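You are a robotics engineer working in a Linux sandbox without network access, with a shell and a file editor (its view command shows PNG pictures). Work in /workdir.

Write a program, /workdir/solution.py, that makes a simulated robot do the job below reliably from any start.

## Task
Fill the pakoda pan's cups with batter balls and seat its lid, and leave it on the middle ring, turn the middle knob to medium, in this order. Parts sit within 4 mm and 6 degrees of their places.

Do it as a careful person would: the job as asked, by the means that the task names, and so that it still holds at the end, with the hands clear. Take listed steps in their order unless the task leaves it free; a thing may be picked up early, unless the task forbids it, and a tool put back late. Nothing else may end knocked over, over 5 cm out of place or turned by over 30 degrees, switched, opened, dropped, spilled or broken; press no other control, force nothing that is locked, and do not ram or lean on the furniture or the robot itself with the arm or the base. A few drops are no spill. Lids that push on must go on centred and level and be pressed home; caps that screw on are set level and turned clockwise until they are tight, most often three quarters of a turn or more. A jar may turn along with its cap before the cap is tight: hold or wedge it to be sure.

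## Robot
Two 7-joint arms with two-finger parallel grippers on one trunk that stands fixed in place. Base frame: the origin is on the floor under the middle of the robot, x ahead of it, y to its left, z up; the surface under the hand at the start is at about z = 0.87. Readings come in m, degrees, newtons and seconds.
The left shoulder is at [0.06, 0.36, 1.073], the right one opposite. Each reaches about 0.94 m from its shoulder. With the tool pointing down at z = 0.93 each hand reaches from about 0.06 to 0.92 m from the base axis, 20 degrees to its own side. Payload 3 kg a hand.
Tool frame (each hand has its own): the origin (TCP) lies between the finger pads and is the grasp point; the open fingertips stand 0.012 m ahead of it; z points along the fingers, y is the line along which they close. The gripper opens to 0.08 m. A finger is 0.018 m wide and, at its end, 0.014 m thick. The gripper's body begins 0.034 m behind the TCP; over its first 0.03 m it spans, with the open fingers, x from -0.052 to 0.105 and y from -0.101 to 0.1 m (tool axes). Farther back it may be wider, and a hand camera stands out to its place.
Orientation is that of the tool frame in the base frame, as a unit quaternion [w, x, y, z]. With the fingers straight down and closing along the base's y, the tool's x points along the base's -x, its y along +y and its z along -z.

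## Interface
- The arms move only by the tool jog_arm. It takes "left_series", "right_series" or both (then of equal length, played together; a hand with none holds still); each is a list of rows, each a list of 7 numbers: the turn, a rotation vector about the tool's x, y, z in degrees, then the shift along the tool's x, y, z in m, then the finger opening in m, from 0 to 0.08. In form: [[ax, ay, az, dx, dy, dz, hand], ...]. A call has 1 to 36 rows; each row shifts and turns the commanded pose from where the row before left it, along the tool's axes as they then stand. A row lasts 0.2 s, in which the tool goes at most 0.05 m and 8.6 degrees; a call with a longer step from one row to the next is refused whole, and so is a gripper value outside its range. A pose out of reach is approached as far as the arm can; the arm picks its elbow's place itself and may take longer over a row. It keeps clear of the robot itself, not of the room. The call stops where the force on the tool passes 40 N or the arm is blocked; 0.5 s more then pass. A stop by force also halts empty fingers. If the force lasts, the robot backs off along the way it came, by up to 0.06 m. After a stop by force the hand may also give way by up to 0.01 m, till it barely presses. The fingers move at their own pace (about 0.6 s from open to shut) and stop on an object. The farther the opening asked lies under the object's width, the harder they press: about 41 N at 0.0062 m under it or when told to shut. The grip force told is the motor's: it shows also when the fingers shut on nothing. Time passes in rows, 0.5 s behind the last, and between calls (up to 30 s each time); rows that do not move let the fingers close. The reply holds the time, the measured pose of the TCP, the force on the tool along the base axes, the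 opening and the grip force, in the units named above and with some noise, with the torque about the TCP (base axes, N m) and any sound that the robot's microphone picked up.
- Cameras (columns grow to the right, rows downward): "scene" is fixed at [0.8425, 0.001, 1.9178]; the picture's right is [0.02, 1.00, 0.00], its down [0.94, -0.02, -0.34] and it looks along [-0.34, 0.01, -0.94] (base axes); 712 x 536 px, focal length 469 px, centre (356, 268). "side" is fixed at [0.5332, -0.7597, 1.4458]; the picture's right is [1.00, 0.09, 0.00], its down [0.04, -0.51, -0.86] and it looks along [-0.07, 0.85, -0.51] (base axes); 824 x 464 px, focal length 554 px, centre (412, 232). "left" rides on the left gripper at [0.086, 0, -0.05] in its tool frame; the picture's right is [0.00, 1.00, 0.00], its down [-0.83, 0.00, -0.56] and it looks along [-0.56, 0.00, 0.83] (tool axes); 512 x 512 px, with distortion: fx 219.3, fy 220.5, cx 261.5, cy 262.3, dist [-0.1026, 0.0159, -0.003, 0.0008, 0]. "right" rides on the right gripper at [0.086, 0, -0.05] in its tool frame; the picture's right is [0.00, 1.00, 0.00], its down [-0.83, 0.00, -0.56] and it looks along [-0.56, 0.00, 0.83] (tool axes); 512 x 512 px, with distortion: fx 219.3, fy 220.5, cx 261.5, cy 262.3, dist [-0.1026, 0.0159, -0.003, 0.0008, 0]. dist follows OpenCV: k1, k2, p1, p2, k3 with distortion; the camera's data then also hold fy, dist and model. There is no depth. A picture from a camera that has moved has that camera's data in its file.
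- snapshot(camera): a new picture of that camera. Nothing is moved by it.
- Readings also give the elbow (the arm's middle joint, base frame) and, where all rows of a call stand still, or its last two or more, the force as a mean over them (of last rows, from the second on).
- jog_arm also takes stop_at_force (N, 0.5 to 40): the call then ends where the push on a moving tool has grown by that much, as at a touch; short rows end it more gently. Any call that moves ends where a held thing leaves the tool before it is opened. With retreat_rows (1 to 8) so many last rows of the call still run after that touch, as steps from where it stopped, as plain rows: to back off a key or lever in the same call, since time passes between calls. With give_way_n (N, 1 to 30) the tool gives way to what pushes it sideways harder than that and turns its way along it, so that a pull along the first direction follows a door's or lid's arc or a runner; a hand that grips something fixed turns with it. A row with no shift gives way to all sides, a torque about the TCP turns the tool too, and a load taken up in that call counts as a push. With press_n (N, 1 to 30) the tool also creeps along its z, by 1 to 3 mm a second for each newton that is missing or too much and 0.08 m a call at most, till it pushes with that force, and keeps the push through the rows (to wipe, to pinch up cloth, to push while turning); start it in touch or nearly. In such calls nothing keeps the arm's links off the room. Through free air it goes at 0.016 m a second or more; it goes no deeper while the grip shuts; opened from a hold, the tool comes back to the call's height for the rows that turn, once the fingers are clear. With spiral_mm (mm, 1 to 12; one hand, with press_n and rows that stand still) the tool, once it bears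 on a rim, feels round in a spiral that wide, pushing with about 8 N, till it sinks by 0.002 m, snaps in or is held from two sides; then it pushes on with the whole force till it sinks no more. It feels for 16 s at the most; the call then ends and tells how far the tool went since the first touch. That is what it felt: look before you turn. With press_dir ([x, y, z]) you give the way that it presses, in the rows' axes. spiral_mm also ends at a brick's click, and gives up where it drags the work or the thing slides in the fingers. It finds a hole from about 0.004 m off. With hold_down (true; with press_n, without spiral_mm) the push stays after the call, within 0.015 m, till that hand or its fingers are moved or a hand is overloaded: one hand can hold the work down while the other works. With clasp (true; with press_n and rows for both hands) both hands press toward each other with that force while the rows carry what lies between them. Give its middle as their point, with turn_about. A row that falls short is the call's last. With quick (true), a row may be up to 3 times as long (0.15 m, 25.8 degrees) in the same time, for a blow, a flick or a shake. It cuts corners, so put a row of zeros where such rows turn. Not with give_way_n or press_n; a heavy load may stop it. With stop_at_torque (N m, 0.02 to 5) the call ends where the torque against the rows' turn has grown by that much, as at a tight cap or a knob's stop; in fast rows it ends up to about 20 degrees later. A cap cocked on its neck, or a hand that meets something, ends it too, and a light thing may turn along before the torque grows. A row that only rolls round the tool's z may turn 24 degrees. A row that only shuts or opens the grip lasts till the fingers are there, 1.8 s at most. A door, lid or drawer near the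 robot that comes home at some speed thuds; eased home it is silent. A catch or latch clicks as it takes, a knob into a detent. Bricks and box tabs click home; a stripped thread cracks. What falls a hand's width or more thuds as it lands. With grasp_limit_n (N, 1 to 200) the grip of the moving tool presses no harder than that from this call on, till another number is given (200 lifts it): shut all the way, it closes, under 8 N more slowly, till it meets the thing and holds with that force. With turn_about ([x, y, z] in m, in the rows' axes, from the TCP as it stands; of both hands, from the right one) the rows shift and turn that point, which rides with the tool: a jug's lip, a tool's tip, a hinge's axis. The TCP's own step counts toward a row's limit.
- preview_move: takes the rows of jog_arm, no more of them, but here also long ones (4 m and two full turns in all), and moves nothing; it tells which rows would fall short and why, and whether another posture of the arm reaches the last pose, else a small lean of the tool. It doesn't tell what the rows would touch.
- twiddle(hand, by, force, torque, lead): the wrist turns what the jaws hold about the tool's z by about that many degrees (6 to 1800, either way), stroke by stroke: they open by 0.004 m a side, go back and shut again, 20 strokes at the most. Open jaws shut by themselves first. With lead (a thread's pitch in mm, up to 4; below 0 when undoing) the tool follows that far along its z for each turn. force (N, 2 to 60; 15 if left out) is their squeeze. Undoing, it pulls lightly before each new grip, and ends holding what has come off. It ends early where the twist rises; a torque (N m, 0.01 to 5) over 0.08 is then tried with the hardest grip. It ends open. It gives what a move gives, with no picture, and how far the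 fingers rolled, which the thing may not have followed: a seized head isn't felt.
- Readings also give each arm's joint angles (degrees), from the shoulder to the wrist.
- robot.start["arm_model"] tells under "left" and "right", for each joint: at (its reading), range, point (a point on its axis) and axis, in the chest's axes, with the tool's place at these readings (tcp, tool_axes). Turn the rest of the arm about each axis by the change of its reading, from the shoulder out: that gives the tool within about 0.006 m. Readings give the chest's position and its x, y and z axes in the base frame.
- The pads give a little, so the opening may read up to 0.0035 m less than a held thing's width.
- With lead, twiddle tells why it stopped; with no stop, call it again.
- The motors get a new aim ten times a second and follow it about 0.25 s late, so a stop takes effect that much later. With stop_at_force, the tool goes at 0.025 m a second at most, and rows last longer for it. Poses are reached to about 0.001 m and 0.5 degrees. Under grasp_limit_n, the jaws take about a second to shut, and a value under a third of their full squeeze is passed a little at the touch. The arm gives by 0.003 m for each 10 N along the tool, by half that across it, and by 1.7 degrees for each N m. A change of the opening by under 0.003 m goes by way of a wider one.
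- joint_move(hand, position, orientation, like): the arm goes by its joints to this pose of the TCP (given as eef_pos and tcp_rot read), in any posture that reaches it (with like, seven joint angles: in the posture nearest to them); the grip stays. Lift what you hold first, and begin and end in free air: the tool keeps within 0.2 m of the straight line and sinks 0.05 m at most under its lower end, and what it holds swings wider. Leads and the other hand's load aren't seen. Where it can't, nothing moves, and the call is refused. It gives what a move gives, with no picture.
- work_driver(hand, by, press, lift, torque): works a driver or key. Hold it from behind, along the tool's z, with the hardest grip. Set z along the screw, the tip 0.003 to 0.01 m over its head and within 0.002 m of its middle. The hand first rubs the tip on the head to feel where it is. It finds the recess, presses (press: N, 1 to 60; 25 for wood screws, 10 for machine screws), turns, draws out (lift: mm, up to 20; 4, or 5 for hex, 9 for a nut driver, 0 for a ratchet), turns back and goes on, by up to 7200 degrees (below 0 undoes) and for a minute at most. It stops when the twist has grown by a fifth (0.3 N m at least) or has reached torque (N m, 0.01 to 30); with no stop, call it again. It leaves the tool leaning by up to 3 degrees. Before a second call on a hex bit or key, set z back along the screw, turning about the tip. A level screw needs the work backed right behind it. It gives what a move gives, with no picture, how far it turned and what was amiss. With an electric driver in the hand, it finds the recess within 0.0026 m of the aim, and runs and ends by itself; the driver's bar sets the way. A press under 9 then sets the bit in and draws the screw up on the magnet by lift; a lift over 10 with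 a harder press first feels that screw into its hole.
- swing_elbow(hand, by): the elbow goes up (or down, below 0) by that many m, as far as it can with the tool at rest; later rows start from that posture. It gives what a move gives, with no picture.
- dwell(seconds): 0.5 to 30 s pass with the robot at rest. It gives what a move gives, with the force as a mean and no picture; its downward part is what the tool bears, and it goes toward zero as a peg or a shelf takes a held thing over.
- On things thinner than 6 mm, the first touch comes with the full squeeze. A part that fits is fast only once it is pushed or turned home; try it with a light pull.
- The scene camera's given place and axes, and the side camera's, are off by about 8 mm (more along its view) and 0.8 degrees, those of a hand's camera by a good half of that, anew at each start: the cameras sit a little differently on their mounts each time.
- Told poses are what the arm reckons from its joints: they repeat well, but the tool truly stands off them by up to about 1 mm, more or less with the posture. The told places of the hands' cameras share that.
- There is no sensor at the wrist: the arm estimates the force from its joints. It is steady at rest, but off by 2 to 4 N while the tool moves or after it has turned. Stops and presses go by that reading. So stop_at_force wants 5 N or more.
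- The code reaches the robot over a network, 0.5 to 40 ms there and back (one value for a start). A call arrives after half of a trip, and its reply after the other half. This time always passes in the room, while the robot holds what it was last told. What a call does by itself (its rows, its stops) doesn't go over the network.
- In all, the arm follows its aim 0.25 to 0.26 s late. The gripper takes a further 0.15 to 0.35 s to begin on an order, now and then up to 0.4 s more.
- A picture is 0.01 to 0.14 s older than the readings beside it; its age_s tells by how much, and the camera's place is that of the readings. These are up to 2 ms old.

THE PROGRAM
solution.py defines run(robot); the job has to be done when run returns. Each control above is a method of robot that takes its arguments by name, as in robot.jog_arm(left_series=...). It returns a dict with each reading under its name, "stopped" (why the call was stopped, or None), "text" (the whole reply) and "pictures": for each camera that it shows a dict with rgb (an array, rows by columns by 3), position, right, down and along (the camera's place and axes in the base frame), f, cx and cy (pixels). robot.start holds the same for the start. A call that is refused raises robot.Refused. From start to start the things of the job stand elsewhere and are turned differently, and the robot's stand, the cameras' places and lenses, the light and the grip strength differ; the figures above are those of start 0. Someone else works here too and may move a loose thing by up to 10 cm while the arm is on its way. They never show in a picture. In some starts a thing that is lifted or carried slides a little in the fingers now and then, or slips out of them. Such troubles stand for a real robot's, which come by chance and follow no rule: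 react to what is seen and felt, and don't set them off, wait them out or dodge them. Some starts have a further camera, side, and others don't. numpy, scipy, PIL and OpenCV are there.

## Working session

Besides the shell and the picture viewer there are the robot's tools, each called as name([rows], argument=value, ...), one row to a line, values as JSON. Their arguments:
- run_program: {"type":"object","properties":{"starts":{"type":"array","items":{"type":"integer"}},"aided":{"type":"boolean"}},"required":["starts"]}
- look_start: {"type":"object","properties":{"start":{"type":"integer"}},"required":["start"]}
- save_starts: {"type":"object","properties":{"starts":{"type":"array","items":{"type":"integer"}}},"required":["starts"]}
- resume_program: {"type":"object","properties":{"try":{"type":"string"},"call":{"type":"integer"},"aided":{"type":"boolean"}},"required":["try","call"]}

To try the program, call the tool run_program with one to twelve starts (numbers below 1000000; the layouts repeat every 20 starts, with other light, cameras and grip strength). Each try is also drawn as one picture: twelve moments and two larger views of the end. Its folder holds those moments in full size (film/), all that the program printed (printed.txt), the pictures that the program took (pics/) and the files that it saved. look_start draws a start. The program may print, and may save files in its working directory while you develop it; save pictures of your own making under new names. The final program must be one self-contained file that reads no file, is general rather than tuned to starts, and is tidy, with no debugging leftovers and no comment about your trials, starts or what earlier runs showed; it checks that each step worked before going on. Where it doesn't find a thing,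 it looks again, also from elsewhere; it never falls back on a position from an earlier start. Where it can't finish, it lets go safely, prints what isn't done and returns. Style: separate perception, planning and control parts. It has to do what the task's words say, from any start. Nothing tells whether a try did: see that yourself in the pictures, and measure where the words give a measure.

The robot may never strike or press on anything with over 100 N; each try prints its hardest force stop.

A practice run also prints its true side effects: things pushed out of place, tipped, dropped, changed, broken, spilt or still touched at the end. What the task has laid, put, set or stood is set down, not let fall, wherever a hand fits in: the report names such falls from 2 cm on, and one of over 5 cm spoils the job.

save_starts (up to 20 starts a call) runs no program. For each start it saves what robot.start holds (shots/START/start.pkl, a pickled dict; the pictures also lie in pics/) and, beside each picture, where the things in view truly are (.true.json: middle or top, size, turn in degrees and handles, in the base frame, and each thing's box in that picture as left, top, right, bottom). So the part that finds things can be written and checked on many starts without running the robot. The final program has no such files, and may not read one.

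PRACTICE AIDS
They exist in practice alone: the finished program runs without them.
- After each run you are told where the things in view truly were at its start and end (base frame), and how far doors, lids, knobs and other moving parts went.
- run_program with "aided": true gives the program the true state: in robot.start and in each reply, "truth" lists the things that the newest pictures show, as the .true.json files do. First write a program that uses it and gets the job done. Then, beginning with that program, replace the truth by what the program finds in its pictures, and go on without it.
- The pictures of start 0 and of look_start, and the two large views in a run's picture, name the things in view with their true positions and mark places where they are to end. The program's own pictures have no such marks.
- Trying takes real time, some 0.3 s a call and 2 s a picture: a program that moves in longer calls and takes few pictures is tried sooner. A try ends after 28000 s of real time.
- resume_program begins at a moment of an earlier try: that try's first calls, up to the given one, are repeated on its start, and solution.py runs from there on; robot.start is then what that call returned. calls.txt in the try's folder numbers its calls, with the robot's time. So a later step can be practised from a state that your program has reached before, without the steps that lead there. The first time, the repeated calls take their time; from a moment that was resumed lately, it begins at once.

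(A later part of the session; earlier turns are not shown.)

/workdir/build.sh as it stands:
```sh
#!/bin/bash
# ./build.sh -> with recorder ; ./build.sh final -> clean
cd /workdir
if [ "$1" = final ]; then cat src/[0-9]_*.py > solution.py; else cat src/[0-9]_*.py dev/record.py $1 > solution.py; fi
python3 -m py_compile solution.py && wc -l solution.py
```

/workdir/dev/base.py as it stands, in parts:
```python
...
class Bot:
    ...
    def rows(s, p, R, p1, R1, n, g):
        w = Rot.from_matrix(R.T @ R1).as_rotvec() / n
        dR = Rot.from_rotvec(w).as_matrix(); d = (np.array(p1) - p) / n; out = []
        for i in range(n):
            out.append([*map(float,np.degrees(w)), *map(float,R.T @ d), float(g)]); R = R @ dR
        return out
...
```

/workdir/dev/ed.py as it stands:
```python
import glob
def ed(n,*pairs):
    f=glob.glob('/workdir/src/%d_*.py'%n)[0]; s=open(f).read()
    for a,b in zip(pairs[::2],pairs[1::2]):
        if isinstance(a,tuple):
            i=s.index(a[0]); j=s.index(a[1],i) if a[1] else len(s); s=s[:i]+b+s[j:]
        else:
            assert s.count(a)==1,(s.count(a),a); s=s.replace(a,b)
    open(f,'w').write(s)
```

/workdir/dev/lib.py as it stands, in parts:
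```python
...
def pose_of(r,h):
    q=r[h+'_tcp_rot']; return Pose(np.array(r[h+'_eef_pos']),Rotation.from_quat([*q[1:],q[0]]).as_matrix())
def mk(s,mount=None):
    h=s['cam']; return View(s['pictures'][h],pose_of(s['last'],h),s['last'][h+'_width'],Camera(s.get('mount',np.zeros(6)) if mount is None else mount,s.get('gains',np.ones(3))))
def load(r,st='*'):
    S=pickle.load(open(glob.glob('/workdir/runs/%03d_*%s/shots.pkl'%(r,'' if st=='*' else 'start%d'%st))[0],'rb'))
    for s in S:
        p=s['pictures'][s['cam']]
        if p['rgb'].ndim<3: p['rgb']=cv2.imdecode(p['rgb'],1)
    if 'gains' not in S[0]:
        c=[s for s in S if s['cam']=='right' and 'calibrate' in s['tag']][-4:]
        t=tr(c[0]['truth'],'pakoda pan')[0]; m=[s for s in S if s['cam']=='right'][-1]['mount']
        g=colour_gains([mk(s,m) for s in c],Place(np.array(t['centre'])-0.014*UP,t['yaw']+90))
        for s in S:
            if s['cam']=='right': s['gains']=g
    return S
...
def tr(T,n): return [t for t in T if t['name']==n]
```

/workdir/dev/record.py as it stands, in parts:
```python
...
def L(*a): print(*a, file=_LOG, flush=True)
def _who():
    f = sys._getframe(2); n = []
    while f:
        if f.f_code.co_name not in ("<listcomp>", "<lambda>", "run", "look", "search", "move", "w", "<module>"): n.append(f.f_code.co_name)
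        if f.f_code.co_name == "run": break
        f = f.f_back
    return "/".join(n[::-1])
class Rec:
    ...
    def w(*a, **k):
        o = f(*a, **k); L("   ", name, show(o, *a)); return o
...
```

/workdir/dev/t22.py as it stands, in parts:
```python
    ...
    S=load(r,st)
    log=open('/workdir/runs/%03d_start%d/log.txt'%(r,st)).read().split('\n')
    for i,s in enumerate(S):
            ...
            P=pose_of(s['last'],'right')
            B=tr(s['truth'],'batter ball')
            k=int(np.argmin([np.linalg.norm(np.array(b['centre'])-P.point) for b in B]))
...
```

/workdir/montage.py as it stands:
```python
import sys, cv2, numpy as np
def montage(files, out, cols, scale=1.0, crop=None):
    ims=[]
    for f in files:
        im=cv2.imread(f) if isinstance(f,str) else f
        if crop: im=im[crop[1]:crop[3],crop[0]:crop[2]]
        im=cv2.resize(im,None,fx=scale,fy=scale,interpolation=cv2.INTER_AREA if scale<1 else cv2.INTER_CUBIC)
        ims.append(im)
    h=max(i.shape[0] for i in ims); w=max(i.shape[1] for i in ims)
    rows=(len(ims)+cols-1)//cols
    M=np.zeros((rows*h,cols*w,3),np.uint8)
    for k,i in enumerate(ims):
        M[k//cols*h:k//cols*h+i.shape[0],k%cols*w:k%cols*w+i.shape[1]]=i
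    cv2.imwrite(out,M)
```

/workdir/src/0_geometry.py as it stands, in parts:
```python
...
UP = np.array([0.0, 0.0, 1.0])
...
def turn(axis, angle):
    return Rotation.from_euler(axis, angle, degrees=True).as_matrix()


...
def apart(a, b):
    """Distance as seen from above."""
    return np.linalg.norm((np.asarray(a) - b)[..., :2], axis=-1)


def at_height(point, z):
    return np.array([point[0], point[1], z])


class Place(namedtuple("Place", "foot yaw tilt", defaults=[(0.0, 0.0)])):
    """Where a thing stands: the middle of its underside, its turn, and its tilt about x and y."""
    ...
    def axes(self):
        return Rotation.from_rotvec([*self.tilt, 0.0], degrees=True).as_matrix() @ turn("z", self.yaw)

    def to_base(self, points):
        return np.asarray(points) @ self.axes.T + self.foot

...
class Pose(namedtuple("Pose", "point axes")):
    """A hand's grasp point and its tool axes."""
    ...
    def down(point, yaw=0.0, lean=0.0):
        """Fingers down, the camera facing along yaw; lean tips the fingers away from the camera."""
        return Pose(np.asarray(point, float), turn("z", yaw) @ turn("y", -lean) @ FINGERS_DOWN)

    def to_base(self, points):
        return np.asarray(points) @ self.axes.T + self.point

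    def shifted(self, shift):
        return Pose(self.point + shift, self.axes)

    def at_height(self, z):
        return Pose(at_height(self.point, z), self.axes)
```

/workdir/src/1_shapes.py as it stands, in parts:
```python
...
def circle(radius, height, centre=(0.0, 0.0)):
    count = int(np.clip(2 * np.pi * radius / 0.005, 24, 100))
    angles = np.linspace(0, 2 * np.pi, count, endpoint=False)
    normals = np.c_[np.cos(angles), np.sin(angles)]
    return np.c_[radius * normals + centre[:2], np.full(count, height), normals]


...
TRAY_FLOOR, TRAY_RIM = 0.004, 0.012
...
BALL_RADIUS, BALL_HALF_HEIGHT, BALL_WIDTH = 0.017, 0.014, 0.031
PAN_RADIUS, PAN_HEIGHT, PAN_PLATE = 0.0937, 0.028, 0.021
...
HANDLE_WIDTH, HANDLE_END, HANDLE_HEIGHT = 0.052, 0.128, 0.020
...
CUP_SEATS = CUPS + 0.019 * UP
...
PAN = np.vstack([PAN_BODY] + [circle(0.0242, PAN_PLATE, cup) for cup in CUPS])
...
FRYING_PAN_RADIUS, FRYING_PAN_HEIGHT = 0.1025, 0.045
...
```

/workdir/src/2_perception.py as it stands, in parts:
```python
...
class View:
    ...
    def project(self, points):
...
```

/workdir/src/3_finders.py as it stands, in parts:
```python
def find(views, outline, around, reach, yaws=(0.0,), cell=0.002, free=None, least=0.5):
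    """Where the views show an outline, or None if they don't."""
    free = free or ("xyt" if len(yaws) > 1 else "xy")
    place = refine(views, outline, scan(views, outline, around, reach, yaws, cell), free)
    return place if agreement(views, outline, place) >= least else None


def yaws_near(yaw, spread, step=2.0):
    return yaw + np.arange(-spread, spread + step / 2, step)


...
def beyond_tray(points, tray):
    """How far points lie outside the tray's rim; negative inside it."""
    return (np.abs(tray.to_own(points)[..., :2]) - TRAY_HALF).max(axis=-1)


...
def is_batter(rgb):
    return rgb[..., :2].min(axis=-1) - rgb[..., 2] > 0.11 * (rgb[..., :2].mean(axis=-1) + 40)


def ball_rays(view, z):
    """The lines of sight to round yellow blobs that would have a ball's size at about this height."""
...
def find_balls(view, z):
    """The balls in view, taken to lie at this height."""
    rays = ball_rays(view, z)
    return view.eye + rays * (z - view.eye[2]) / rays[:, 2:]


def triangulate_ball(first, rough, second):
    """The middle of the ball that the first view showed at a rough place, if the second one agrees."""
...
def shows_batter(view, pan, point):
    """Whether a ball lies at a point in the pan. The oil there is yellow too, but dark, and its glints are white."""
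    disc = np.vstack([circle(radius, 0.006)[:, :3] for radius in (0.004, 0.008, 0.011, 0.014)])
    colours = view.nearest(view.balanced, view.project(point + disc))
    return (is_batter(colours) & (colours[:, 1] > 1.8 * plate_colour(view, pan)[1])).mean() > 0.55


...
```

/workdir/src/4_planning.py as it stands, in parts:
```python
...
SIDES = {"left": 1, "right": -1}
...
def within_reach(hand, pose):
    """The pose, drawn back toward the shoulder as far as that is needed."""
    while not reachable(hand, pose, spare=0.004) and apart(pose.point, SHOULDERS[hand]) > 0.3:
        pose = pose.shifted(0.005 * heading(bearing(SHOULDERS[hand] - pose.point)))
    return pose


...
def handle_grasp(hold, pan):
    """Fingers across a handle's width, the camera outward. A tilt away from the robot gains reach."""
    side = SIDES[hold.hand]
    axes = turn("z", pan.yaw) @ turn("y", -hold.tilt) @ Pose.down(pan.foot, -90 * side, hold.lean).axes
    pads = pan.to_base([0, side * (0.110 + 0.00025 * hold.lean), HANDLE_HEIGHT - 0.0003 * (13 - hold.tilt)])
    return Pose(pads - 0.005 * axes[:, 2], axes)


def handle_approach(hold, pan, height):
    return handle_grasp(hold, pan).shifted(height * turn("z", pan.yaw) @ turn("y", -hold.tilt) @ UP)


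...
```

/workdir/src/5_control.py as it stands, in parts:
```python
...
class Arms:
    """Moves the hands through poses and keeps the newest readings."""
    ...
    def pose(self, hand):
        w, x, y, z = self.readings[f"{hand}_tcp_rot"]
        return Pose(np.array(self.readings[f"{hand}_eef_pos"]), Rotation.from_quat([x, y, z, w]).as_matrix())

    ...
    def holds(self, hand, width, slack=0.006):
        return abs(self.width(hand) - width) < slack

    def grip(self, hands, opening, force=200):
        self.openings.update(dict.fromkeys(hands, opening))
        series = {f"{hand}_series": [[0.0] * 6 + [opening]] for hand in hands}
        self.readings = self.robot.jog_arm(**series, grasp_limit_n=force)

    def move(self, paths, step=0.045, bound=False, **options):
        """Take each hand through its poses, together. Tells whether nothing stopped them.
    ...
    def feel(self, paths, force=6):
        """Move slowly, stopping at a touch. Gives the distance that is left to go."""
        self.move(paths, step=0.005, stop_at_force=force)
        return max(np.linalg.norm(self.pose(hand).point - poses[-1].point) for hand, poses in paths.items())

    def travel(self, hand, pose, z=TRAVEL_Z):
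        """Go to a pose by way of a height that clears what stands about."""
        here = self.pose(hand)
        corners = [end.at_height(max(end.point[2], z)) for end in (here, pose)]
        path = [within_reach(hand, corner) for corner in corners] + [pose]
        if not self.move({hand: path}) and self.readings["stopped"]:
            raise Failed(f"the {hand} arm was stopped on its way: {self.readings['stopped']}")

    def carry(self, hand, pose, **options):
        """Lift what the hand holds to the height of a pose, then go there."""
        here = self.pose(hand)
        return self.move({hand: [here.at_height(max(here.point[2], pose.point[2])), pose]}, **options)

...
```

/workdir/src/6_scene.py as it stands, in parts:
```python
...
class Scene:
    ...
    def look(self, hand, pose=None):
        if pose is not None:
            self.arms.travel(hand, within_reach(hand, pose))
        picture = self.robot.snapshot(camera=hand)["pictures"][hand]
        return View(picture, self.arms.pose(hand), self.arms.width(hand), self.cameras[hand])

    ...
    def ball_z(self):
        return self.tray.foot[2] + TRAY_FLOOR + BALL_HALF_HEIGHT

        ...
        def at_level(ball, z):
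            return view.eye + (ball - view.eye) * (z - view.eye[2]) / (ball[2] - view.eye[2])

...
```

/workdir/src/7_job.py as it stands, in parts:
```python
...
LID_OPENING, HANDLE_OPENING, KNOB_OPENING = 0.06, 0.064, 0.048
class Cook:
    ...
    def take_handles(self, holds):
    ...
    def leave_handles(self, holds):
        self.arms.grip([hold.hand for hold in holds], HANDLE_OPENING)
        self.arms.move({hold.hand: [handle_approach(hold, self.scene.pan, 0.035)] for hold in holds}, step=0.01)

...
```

```bash
cd /workdir/dev && cat > x20.py <<'E'

def _run(robot):
    arms=Arms(robot); h='right'; rng=np.random.default_rng(0)
    arms.travel('left',Pose.down([0.42,0.6,1.2]))
    E=[]
    for k in range(14):
        p=Pose.down([rng.uniform(.3,.5),rng.uniform(-.25,.15),0.99],rng.uniform(-30,120))
        arms.move({h:[p.shifted(0.03*UP)]}); e=[arms.pose(h).point-p.point-0.03*UP]
        arms.feel({h:[p]}); e.append(arms.pose(h).point-p.point)
        for j in range(2):
            arms.move({h:[p]}); e.append(arms.pose(h).point-p.point)
        arms.grip([h],0.041 if k%2 else 0.03); e.append(arms.pose(h).point-p.point)
        E.append(e)
    E=np.array(E)*1000
    print(np.sqrt((E**2).mean(0)).round(2)); print(E[:5].reshape(5,-1).round(1))
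E
cd .. && ./build.sh dev/x20.py; cd dev; cat > t23.py <<'E'
from lib import *
for r,st in [(13,6),(15,2),(15,13)]:
    S=load(r,st)
    log=open('/workdir/runs/%03d_start%d/log.txt'%(r,st)).read().split('\n')
    for j,l in enumerate(log):
        if 'left the tool' in l:
            n=int(l.split()[1]); print(r,st,log[j-2][:95]); print('     ',log[j-1][:95], l[l.index('row'):][:7])
            a=[s for s in S if s['n']<n][-1]; A=[tuple(b['centre']) for b in tr(a['truth'],'batter ball')]
            for b in [s for s in S if s['n']>n][:2]:
                print('       ->',[(t['centre'],t['tilt']) for t in tr(b['truth'],'batter ball') if tuple(t['centre']) not in A], 'pan',tr(b['truth'],'pakoda pan')[0]['centre'])
E
python3 t23.py
```

```text
1327 solution.py
13 6 48 90.3 fill_cups/pick_ball/grip right 1 [0.4792, -0.2326, 0.8968] F [2.4, 0.7, -1.6] w 0.0314 
      49 92.2 fill_cups/place_ball right 11 [0.4624, -0.1072, 0.9413] F [0.3, 0.8, -1.0] w 0.0063 0.1 row 7 (
       -> [([0.474, -0.233, 0.888], 0)] pan [0.408, -0.039, 0.888]
       -> [([0.474, -0.233, 0.888], 0)] pan [0.408, -0.039, 0.888]
13 6 107 185.7 fill_cups/pick_ball/grip right 1 [0.4977, -0.3589, 0.8965] F [-0.3, -0.1, 1.3] w 0.03
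      108 187.9 fill_cups/place_ball right 16 [0.4515, -0.1713, 0.9399] F [-0.4, -0.9, -1.0] w 0.0109 row 9 (
       -> [([0.479, -0.282, 0.888], 0)] pan [0.408, -0.039, 0.888]
       -> [([0.479, -0.282, 0.888], 0)] pan [0.408, -0.039, 0.888]
13 6 118 204.1 fill_cups/pick_ball/grip right 1 [0.4782, -0.2825, 0.8967] F [-1.3, 0.6, 2.1] w 0.033
      119 205.9 fill_cups/place_ball right 14 [0.4503, -0.1671, 0.9412] F [0.1, 0.7, -0.3] w 0.0135 0 row 7 (
       -> [([0.473, -0.262, 0.888], 0)] pan [0.408, -0.039, 0.888]
       -> [([0.473, -0.262, 0.888], 0)] pan [0.408, -0.039, 0.888]
15 2 104 178.8 fill_cups/pick_ball/grip right 1 [0.3914, -0.2855, 0.8919] F [-1.0, -0.4, -0.2] w 0.0
      105 180.7 fill_cups/place_ball/carry right 14 [0.3969, -0.129, 0.9406] F [-0.9, -0.4, 0.3] w 0. row 7 (
       -> [([0.395, -0.293, 0.884], 0)] pan [0.405, 0.104, 0.888]
       -> [([0.395, -0.293, 0.884], 0)] pan [0.405, 0.104, 0.888]
15 13 84 150.3 fill_cups/pick_ball/grip right 1 [0.3209, -0.1822, 0.8965] F [-0.4, 0.8, 0.1] w 0.0319
      85 152.1 fill_cups/place_ball/carry right 11 [0.3903, -0.0279, 0.9406] F [2.5, -4.1, -1.4] w 0. row 7 (
       -> [([0.32, -0.176, 0.888], 0)] pan [0.416, 0.103, 0.888]
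       -> [([0.32, -0.176, 0.888], 0)] pan [0.416, 0.103, 0.888]
15 13 95 167.7 fill_cups/pick_ball/grip right 1 [0.3194, -0.1759, 0.8968] F [0.0, 2.6, -2.3] w 0.0308
      96 170.2 fill_cups/place_ball/carry right 11 [0.4454, 0.1031, 0.941] F [-1.5, 0.1, -2.2] w 0.01 row 10 
       -> [([0.384, -0.064, 0.888], 119)] pan [0.416, 0.103, 0.888]
       -> [([0.384, -0.064, 0.888], 119)] pan [0.416, 0.103, 0.888]
```

run_program(starts=[16], aided=true)

```text
start 16: the program ran to its end; ended at 123 s after 71 calls; force stops 0; side effects: none; picture: runs/016_start16/film.png
truly, at the start (base frame, m): middle ring top [0.794, 0.104, 0.916], turned -90.0 degrees; pakoda pan middle [0.364, 0.159, 0.888], turned -91.0 degrees; batter ball middle [0.326, -0.025, 0.888], turned -91.0 degrees; batter ball middle [0.391, -0.085, 0.888], turned 128.0 degrees; batter ball middle [0.277, -0.077, 0.888], turned 107.0 degrees; batter ball middle [0.457, -0.091, 0.888], turned 62.0 degrees; batter ball middle [0.449, -0.284, 0.884], turned -60.0 degrees; batter ball middle [0.3, -0.159, 0.888], turned 168.0 degrees; batter ball middle [0.362, -0.144, 0.888], turned 105.0 degrees; glass lid middle [0.366, 0.414, 0.904], turned -91.0 degrees; middle knob middle [0.538, -0.106, 0.904], turned to 0.0 degrees (shut 0.0, open 160.0); frying pan middle [0.654, 0.274, 0.948], turned -114.0 degrees; pakoda middle [0.648, 0.298, 0.933], turned 43.0 degrees; pakoda middle [0.684, 0.326, 0.932], turned 129.0 degrees; pakoda middle [0.734, 0.31, 0.932], turned -42.0 degrees; pakoda middle [0.638, 0.344, 0.933], turned 82.0 degrees
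truly, at the end (base frame, m): middle ring top [0.794, 0.104, 0.916], turned -90.0 degrees; pakoda pan middle [0.364, 0.159, 0.888], turned -91.0 degrees; batter ball middle [0.326, -0.025, 0.888], turned -91.0 degrees; batter ball middle [0.391, -0.085, 0.888], turned 128.0 degrees; batter ball middle [0.277, -0.077, 0.888], turned 107.0 degrees; batter ball middle [0.457, -0.091, 0.888], turned 62.0 degrees; batter ball middle [0.449, -0.284, 0.884], turned -60.0 degrees; batter ball middle [0.3, -0.159, 0.888], turned 168.0 degrees; batter ball middle [0.362, -0.144, 0.888], turned 105.0 degrees; glass lid middle [0.366, 0.414, 0.904], turned -91.0 degrees; middle knob middle [0.538, -0.106, 0.904], turned to 0.0 degrees (shut 0.0, open 160.0); back left knob middle [0.538, -0.028, 0.904], turned to 0.0 degrees (shut 0.0, open 160.0); front left knob middle [0.538, 0.05, 0.904], turned to 160.0 degrees (shut 0.0, open 160.0); long steel tray middle [0.364, 0.159, 0.876], turned -91.0 degrees; back right knob middle [0.538, -0.184, 0.904], turned to 0.0 degrees (shut 0.0, open 160.0); front right knob middle [0.538, -0.262, 0.904], turned to 0.0 degrees (shut 0.0, open 160.0)
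truly, parts that move: middle knob turns from 0 (shut) to 160 (open) degrees: 0 at the start, 0 to 0 on the way, 0 at the end; front right knob turns from 0 (shut) to 160 (open) degrees: 0 at the start, 0 to 0 on the way, 0 at the end; back right knob turns from 0 (shut) to 160 (open) degrees: 0 at the start, 0 to 0 on the way, 0 at the end; back left knob turns from 0 (shut) to 160 (open) degrees: 0 at the start, 0 to 0 on the way, 0 at the end; front left knob turns from 0 (shut) to 160 (open) degrees: 160 at the start, 160 to 160 on the way, 160 at the end
[[0.69 0.57 0.65]
 [0.44 0.48 0.37]
 [0.37 0.3  0.26]
 [0.44 0.37 0.39]
 [0.42 0.41 0.38]]
[[-0.3  0.4 -0.5  0.8 -0.1  0.7 -0.4 -0.1 -0.1  0.4  0.3 -0.1  0.4  0.3 -0.2]
 [-0.6 -0.7  1.1 -0.1  0.4  0.4  0.1  0.3 -0.4  0.2  0.4  0.6  0.2  0.4  0.6]
 [-0.2 -1.5  0.   0.1  0.6 -0.5  0.1  0.4  0.6 -0.3 -0.7 -0.2 -0.3 -0.7 -0.2]
 [ 0.3 -0.5 -0.2  0.1  0.7  0.2  0.2  0.3 -0.2  0.2  0.3 -0.2  0.2  0.4 -0.2]
 [-2.1 -0.2 -1.8  0.5  0.2  0.4 -0.2 -0.1 -0.3 -0.1  0.1 -0.4 -0.1  0.1 -0.3]]
calls 71 pictures 0 t 123.3
```

```bash
cd /workdir/dev && cat > t24.py <<'E'
from lib import *
R=[(14,s) for s in (7,10,17,4,5,8,9,11)]+[(15,s) for s in (31,20,1,2,12,13,14,16,18,19)]
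OFF=np.array([0.45,-0.95,0])/1000
def org(b): return np.array(b['centre'])-turn('z',b['yaw'])@OFF
D=[]
for r,st in R:
    S=load(r,st); rows=[]
    for i,s in enumerate(S):
        if s['tag'].endswith('place_ball') and S[i-1]['tag'].endswith('pick_ball'):
            P=pose_of(s['last'],'right'); B=tr(s['truth'],'batter ball')
            k=int(np.argmin([np.linalg.norm(np.array(b['centre'])-P.point) for b in B]))
            if B[k]['tilt']>5: continue
            nx=S[i+1]; B2=tr(nx['truth'],'batter ball'); pan=tr(nx['truth'],'pakoda pan')
            if len(B2)!=len(B) or not pan: continue
            pan=Place(np.array(pan[0]['centre'])-0.014*UP,pan[0]['yaw']+90)
            seats=pan.to_base(CUP_SEATS); b=org(B2[k]); c=apart(seats,b).argmin()
            G=pose_of(S[i-1]['last'],'right'); b0=min(tr(S[i-1]['truth'],'batter ball'),key=lambda t:apart(t['centre'],G.point))
            v1,v2=mk(S[i-2]),mk(S[i-1]); F=find_balls(v1,0.888); rough=F[apart(F,b0['centre']).argmin()]
            e=triangulate_ball(v1,rough,v2)
            rows.append(np.r_[(e-org(b0))@G.axes,((org(B[k])-P.point)@P.axes)[:2],((b-seats[c])@P.axes)[:2]]*1000)
            D.append(dict(r=r,st=st,s1={**S[i-2],'truth':0},s2={**S[i-1],'truth':0},b=b0,row=rows[-1]))
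    A=np.array(rows); print(r,st,A.mean(0).round(1),A.std(0).round(1))
A=np.array([d['row'] for d in D]); print(A.mean(0),A.std(0)); print(np.corrcoef(A.T).round(2)); print(np.sort(np.hypot(A[:,5],A[:,6]))[-8:])
pickle.dump(D,open('picks.pkl','wb'))
E
python3 t24.py
```

```text
14 7 [-0.9 -0.2  3.1  1.3  0.4  0.4  0.1] [1.3 0.7 1.7 1.3 0.3 1.  0.6]
14 10 [ 0.6  0.4  1.1 -0.2  0.   0.4  0.2] [0.4 0.3 0.9 0.6 0.6 0.6 0.9]
14 17 [ 0.4  0.8  1.9 -1.1 -0.6  0.3  0. ] [0.6 0.7 1.1 0.8 1.  0.9 1.2]
14 4 [ 0.9  0.3  0.8 -0.4  0.2  0.  -0.6] [0.4 0.6 0.3 0.6 0.7 0.5 1.2]
14 5 [-0.3  0.7  1.8  0.7  0.2  0.1  1.1] [0.7 0.5 0.7 1.1 0.7 1.2 1.1]
14 8 [-0.1 -0.4  1.9  0.4 -0.2  0.   0.3] [0.3 0.3 1.5 0.6 0.5 1.  1.4]
14 9 [-0.1 -0.9  1.4  0.1  0.6 -0.6 -0.6] [0.8 0.8 0.8 0.6 0.8 0.5 0.3]
14 11 [-0.4  1.6  2.8  0.2 -0.4 -0.5  0.4] [0.6 0.8 1.  0.2 0.5 1.1 0.4]
15 31 [ 0.8  1.3  2.1 -1.1 -0.3 -1.1  0.7] [0.6 0.3 1.1 0.8 0.6 1.5 0.9]
15 20 [-0.5 -0.4  1.   0.6  0.1  0.4  0. ] [0.7 0.6 0.5 0.4 0.4 0.8 0.5]
15 1 [-1.2  0.1  1.7  1.1 -0.1  0.3 -0.2] [0.3 1.  0.9 0.4 0.7 0.7 0.9]
15 2 [-0.4  1.6  3.   0.4 -0.3  0.5  0.8] [1.6 0.4 3.  1.4 0.7 1.9 0.9]
15 12 [-0.2 -0.7  2.1 -0.  -0.2 -0.5 -0.8] [0.6 0.6 1.3 0.6 0.7 1.  0.5]
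15 13 [ 0.7  0.8  1.  -0.9 -0.4 -0.5 -0.3] [0.4 0.7 0.7 0.6 0.6 1.  1.1]
15 14 [ 0.7  0.1  1.6 -0.7  0.2  0.1 -0.5] [0.6 0.9 0.8 0.3 0.8 0.5 0.7]
15 16 [-1.   0.6  2.2  1.2 -0.  -0.2  0.8] [0.3 0.7 1.  0.2 0.4 0.6 1.2]
15 18 [-0.2  0.8  1.2  0.3  0.5 -0.3  0.4] [0.9 0.6 0.6 1.3 0.4 0.9 0.5]
15 19 [0.1 1.2 1.9 0.2 0.3 0.2 0.6] [0.6 0.3 0.8 1.6 0.6 1.7 0.6]
[-0.0762  0.4062  1.8198  0.1449  0.0077 -0.0169  0.1271] [0.9552 0.9456 1.3963 1.1261 0.6967 1.1185 1.0653]
[[ 1.    0.14 -0.49 -0.74  0.01 -0.39  0.  ]
 [ 0.14  1.   -0.13 -0.14 -0.12  0.    0.37]
 [-0.49 -0.13  1.    0.39  0.02  0.22 -0.05]
 [-0.74 -0.14  0.39  1.   -0.01  0.55  0.04]
 [ 0.01 -0.12  0.02 -0.01  1.   -0.13  0.28]
 [-0.39  0.    0.22  0.55 -0.13  1.   -0.13]
 [ 0.    0.37 -0.05  0.04  0.28 -0.13  1.  ]]
[2.6256 2.6461 2.8573 2.8637 3.1463 3.162  3.2267 3.3764]
```

```bash
cd /workdir/dev && cat > t25.py <<'E'
from lib import *
D=pickle.load(open('picks.pkl','rb'))
OFF=np.array([0.45,-0.95,0])/1000
out={}; own={}
for d in D:
    v1,v2=mk(d['s1']),mk(d['s2']); b=d['b']; o=np.array(b['centre'])-turn('z',b['yaw'])@OFF; G=pose_of(d['s2']['last'],'right')
    def at(v,z): F=find_balls(v,z); return F[apart(F,o).argmin()]
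    r=at(v1,0.888); t=triangulate_ball(v1,r,v2)
    E=dict(tri=t,first=at(v1,o[2]),first_tri=at(v1,t[2]),second=at(v2,o[2]),second15=at(v2,o[2]+.0015),mean=(at(v1,o[2]+.0015)+at(v2,o[2]+.0015))/2)
    for k,e in E.items():
        out.setdefault(k,[]).append([*((e-o)@G.axes*1000)[:2], d['row'][3]-((e-t)@G.axes*1000)[0]]); own.setdefault(k,[]).append((e-o)@turn('z',b['yaw'])*1000)
for k in out: print(k,np.mean(out[k],0).round(2),np.std(out[k],0).round(2),'own',np.mean(own[k],0).round(2))
A=np.array(out['tri']); idx=np.argsort(-np.abs(A[:,2]))[:6]; ims=[]
for i in idx:
    d=D[i]; print(d['r'],d['st'],d['row'].round(1),np.round(out['first'][i],1),np.round(out['second15'][i],1))
    for s in (d['s1'],d['s2']):
        v=mk(s); u=np.round(v.project(d['b']['centre'])).astype(int); im=v.balanced.copy(); m=is_batter(v.balanced)
        c=cv2.resize(im[u[1]-40:u[1]+40,u[0]-40:u[0]+40],None,fx=3,fy=3,interpolation=cv2.INTER_CUBIC).clip(0,255).astype(np.uint8)[...,::-1].copy()
        mm=cv2.resize(m[u[1]-40:u[1]+40,u[0]-40:u[0]+40].astype(np.uint8),None,fx=3,fy=3,interpolation=0)
        cv2.drawContours(c,cv2.findContours(mm,cv2.RETR_LIST,cv2.CHAIN_APPROX_NONE)[0],-1,(0,0,255),1); cv2.circle(c,(121,121),2,(255,0,0),-1); ims.append(c)
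montage(ims,'/workdir/v/a.png',4,1)
E
python3 t25.py
```

```text
tri [-0.08  0.41  0.14] [0.96 0.95 1.13] own [-0.34 -0.06 -1.82]
first [-0.08  0.42  0.14] [0.95 0.93 1.12] own [-0.32 -0.11  0.  ]
first_tri [-0.08  0.4   0.15] [0.96 0.92 1.13] own [-0.32 -0.11 -1.82]
second [ 1.27  0.42 -1.2 ] [1.01 0.95 1.2 ] own [-0.16 -0.04  0.  ]
second15 [ 2.4   0.42 -2.33] [1.02 0.96 1.21] own [-0.08 -0.28  1.5 ]
mean [ 1.16  0.42 -1.09] [0.86 0.93 1.06] own [-0.2  -0.19  1.5 ]
15 2 [-3.5  0.7 10.2  3.4  0.1  3.1 -0.8] [-3.2 -0.4  3.1] [ 4.7  0.7 -4.8]
14 7 [-3.5 -1.1  6.8  3.3  0.6  1.3 -0.9] [-3.4 -2.5  3.3] [ 2.7 -0.9 -2.9]
15 18 [-1.4 -0.4  2.4  2.6 -0.1  0.8 -0. ] [-1.4  0.1  2.6] [ 1.3 -0.4 -0.2]
14 17 [-0.3  1.5  0.7 -2.6 -1.5  0.5 -1.1] [-0.3  1.5 -2.6] [ 1.4  1.5 -4.3]
15 19 [-0.4  1.5  0.9  2.5  0.8  3.1  0.7] [-0.4  1.8  2.5] [1.4 1.5 0.7]
15 31 [ 0.9  1.3  1.2 -2.2  0.2 -2.5  0.1] [ 0.9  1.2 -2.2] [ 2.9  1.3 -4.2]
```

View /workdir/v/a.png

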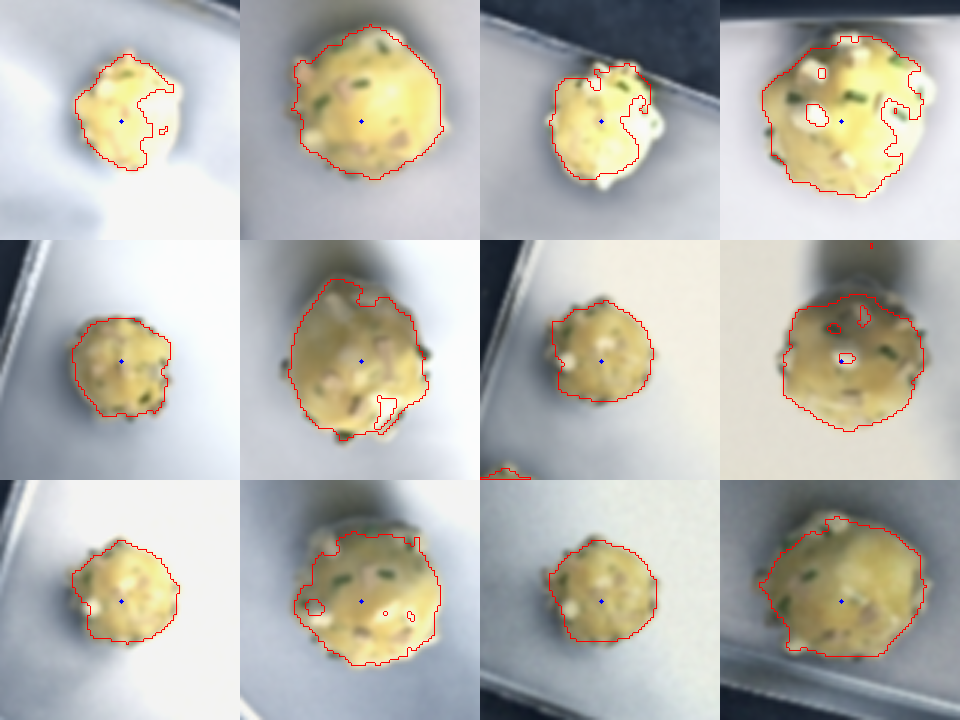

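```bash
cd /workdir/dev && cat > t25.py <<'E'
from lib import *
import lib
D=pickle.load(open('picks.pkl','rb'))
OFF=np.array([0.45,-0.95,0])/1000
def rays2(view, z):
    size = view.focal[0] * BALL_RADIUS / (view.eye[2] - z)
    brush = cv2.getStructuringElement(cv2.MORPH_ELLIPSE, (2 * int(0.2 * size) + 1,) * 2)
    blobs = ndimage.binary_fill_holes(ndimage.binary_closing(is_batter(view.balanced) & view.clear, brush))
    depth = ndimage.distance_transform_edt(blobs)
    border = np.argwhere(depth == 1)[:, ::-1]
    rays = []
    while depth.max() > 0.4 * size:
        _, radius, _, middle = cv2.minMaxLoc(depth)
        cv2.circle(depth, middle, int(1.5 * radius) + 1, 0, cv2.FILLED)
        px=border[apart(border, middle) < 1.5 * radius + 1]
        if len(px) <= 3.5 * radius: continue
        h=cv2.convexHull(px.astype(np.int32))[:,0]; w=np.sqrt(apart(np.roll(h,1,0),h)+apart(np.roll(h,-1,0),h))
        rim = view.rays(h)
        axis = np.linalg.lstsq(rim*w[:,None], w, rcond=None)[0]
        ray = axis / np.linalg.norm(axis)
        radii = np.linalg.norm(np.cross(rim, ray), axis=1) * (z - view.eye[2]) / ray[2]
        if 0.7 < radii.mean() / BALL_RADIUS < 1.35:
            rays.append(ray)
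    return np.reshape(rays, (-1, 3))
V=[(mk(d['s1']),mk(d['s2'])) for d in D]
for f in (lib.ball_rays,rays2):
  lib.ball_rays=f; out={}
  for d,(v1,v2) in zip(D,V):
    b=d['b']; o=np.array(b['centre'])-turn('z',b['yaw'])@OFF; G=pose_of(d['s2']['last'],'right')
    def at(v,z): F=find_balls(v,z); return F[apart(F,o).argmin()]
    t=o+G.axes@d['row'][:3]/1000
    a,c=at(v1,o[2]-.0018),at(v2,o[2]-.0018)
    for k,e in dict(first=a,second=c,mean=(a+c)/2).items():
        out.setdefault(k,[]).append([*((e-o)@G.axes*1000)[:2], d['row'][3]-((e-t)@G.axes*1000)[0]])
  for k in out: print(k,np.mean(out[k],0).round(2),np.std(out[k],0).round(2),np.abs(out[k]).max(0).round(1))
E
python3 t25.py
```

```text
first [-0.07  0.41  0.14] [0.95 0.92 1.12] [3.5 2.6 3.3]
second [-0.08  0.42  0.14] [1.   0.94 1.19] [2.4 2.6 3.5]
mean [-0.08  0.42  0.14] [0.83 0.91 1.04] [2.  2.4 2.9]
first [-0.    0.5   0.07] [1.02 0.95 1.19] [3.2 2.8 3. ]
second [ 0.08  0.42 -0.01] [1.27 0.98 1.38] [4.5 2.6 4.6]
mean [0.04 0.46 0.03] [0.96 0.94 1.12] [3.  2.5 2.8]
```

```bash
cd /workdir/dev && cat > e2.py <<'E'
from ed import ed
ed(1,'BALL_RADIUS, BALL_HALF_HEIGHT, BALL_WIDTH = 0.017, 0.014, 0.031','BALL_RADIUS, BALL_WAIST_HEIGHT, BALL_WIDTH = 0.017, 0.012, 0.031')
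ed(2,'''    def nearest(self, image, pixels):''','''    def at_level(self, points, z):
        """The points on the same lines of sight at another height."""
        sights = points - self.eye
        return self.eye + sights * (z - self.eye[2]) / sights[..., 2:]

    def nearest(self, image, pixels):''')
ed(3,('def find_balls(view, z):','def shows_batter'),'''def find_balls(view, z):
    """The balls in view, taken to lie at this height."""
    return view.at_level(view.eye + ball_rays(view, z), z)


def resting_height(ball, tray):
    """The height of a ball's middle on the tray or on the counter beside it."""
    return tray.foot[2] + BALL_WAIST_HEIGHT + TRAY_FLOOR * (beyond_tray(ball, tray) < 0)


def triangulate_ball(first, rough, second, tray):
    """The middle of the ball that the first view showed at a rough place, if the second one agrees."""
    sight = (rough - first.eye) / np.linalg.norm(rough - first.eye)
    resting = resting_height(rough, tray)
    for ray in ball_rays(second, rough[2]):
        lengths = np.linalg.lstsq(np.c_[sight, -ray], second.eye - first.eye, rcond=None)[0]
        one, other = first.eye + lengths[0] * sight, second.eye + lengths[1] * ray
        if np.linalg.norm(one - other) < 0.007 and -0.011 < other[2] - resting < 0.037:
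            z = other[2] if other[2] > resting + 0.008 else resting
            return (first.at_level(one, z) + second.at_level(other, z)) / 2
    return None


''','''    count, labels, sizes, _ = cv2.connectedComponentsWithStats((inside & (light > (dark + bright) / 2)).astype(np.uint8))
''','''    white = inside & (light > (dark + bright) / 2)
    count, labels, sizes, _ = cv2.connectedComponentsWithStats(white.astype(np.uint8))
''')
ed(4,'point = ball + 0.009 * UP','point = ball + 0.011 * UP')
ed(6,('    def track_pan(self, view):','    def find_loose_balls'),'''    def pan_in(self, view):
        """The pan's place in a close view, or None if it isn't where it was."""
        return find([view], PAN, self.pan.foot, 0.006, yaws_near(self.pan.yaw, 2), least=0.4)

    def track_pan(self, view):
        """Whether a close view shows the pan where it was; its place is then brought up to date."""
        pan = self.pan_in(view)
        self.pan = pan or self.pan
        return pan is not None

    def loose_balls(self, view):
        """The batter balls on and about the tray that sit in no cup."""
        def loose(ball):
            seats = self.pan.to_base(CUP_SEATS)
            in_pan = view.at_level(ball, seats[0, 2])
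            if apart(in_pan, self.pan.foot) < PAN_RADIUS:
                in_cup = apart(np.delete(seats, self.empty_cups, axis=0), in_pan) < 0.018
                return shows_batter(view, self.pan, in_pan) and not in_cup.any()
            frying = self.frying_pan
            if frying and apart(view.at_level(ball, frying.foot[2] + 0.02), frying.foot) < FRYING_PAN_RADIUS:
                return False
            return beyond_tray(ball, self.tray) < 0.25 and ball[0] > self.tray.foot[0] - 0.2

        return [ball for ball in find_balls(view, resting_height(self.tray.foot, self.tray)) if loose(ball)]

''')
ed(7,'''            ball = triangulate_ball(above, expected, scene.look(hand))
            if ball is None:
                continue
            ball[2] = max(ball[2], scene.ball_z() - TRAY_FLOOR * (beyond_tray(ball, scene.tray) > 0))
''','''            ball = triangulate_ball(above, expected, scene.look(hand), scene.tray)
            if ball is None:
                continue
''','if not (arms.carry(hand, lookout) and','if not (arms.carry(hand, lookout) and',
'            arms.carry(hand, lookout, step=0.025)\n','            arms.carry(hand, lookout)\n',
('    def take_handles','    def leave_handles'),'''    def take_handles(self, holds):
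        arms, scene, pan = self.arms, self.scene, self.scene.pan
        for hold in reversed(holds):
            arms.openings[hold.hand] = HANDLE_OPENING
            arms.travel(hold.hand, within_reach(hold.hand, handle_approach(hold, pan, 0.075)))
        if arms.feel({hold.hand: [handle_approach(hold, pan, 0.035)] for hold in holds}, force=9) > 0.004:
            return False
        seen = scene.pan_in(scene.look(holds[-1].hand))
        if seen is None or apart(seen.foot, pan.foot) > 0.005:
            return False
        if arms.feel({hold.hand: [handle_grasp(hold, pan)] for hold in holds}, force=9) < 0.004:
            arms.grip([hold.hand for hold in holds], 0.0)
            if all(arms.holds(hold.hand, HANDLE_WIDTH, slack=0.004) for hold in holds):
                return True
        self.leave_handles(holds)
        return False

''')
ed(5,'''    def carry(self, hand, pose, **options):
        """Lift what the hand holds to the height of a pose, then go there."""
        here = self.pose(hand)
        return self.move({hand: [here.at_height(max(here.point[2], pose.point[2])), pose]}, **options)''','''    def carry(self, hand, pose):
        """Lift what the hand holds to the height of a pose, then go there gently."""
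        here = self.pose(hand)
        return self.move({hand: [here.at_height(max(here.point[2], pose.point[2])), pose]}, step=0.023)''')
E
python3 e2.py && cat > x21.py <<'E'

# self-made faults, chosen by layout
_LAY={0:(.389,.096),1:(.461,.067),3:(.457,.115),4:(.451,.056),5:(.406,.013),7:(.414,-.003),8:(.359,.198),9:(.356,.014),10:(.404,.113),11:(.343,.08),12:(.449,.058),15:(.363,.145),16:(.364,.159),17:(.399,.12),19:(.458,.121)}
# (tag end, nth call, hands, share of rows)
_PLAN=PLAN
_run0=_run
def _run(robot):
    p=[t for t in robot.truth if t['name']=='pakoda pan'][0]['centre']
    lay=min(_LAY,key=lambda k:apart(p[:2],_LAY[k])); plan=list(_PLAN[lay]); seen={}
    jog=robot.r.jog_arm
    class R:
        snapshot=robot.r.snapshot
        @staticmethod
        def jog_arm(**k):
            tag=_who(); seen[tag]=seen.get(tag,0)+1
            for f in plan:
                if tag.endswith(f[0]+'/jog_arm') and seen[tag]==f[1]:
                    plan.remove(f); L('FAULT',f)
                    for h in SIDES:
                        if h+'_series' in k:
                            rows=[list(r) for r in k[h+'_series']]; n=int(f[3]*(len(rows)-2)); rows=(rows+[[0.]*7 for _ in range(6)])[:n+5]
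                            if h[0] in f[2]:
                                for r in rows[n:n+3]: r[6]=min(.08,robot.last[h+'_width']+.016)
                            k[h+'_series']=rows[:36]
                    o=dict(jog(**k)); o['stopped']='the held thing left the tool (self-made)'; return o
            return jog(**k)
    robot.r=R
    def lie(cls,name,nth,shift,yaw):
        f=getattr(cls,name); c=[0]
        def w(self,*a,**k):
            c[0]+=1
            if c[0]==nth: L('FAULT',name); self.scene.pan=Place(self.scene.pan.foot+[*shift,0],self.scene.pan.yaw+yaw)
            return f(self,*a,**k)
        setattr(cls,name,w)
    for f in plan:
        if f[0]=='lie': lie(Cook,*f[1:])
    _run0(robot)
E
cat > mkx.sh <<'E'
#!/bin/bash
cd /workdir; (echo; echo "PLAN=$1"; cat dev/x21.py) > dev/x21p.py; ./build.sh dev/x21p.py
E
chmod +x mkx.sh; ./mkx.sh "{1:[('put_lid/carry',1,'l',.35),('place_ball/carry',1,'r',.8)],4:[('put_lid/carry',1,'l',.6),('place_ball/carry',5,'r',.8)],7:[('put_lid/carry',1,'l',.8),('place_ball/carry',3,'r',.6)],9:[('put_lid/carry',1,'l',1),('place_ball/carry',6,'r',1)],10:[('carry_pan/lead_pan',1,'lr',1),('lie','place_ball',2,(.05,.07),25)],12:[('carry_pan/lead_pan',2,'l',.15),('lie','put_lid',1,(-.04,-.08),20)],15:[('carry_pan/lead_pan',2,'r',.4),('lie','take_handles',1,(.03,-.07),10)],16:[('carry_pan/lead_pan',2,'lr',.07),('put_lid',1,'l',.7)]}"
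```

```text
1364 solution.py
```

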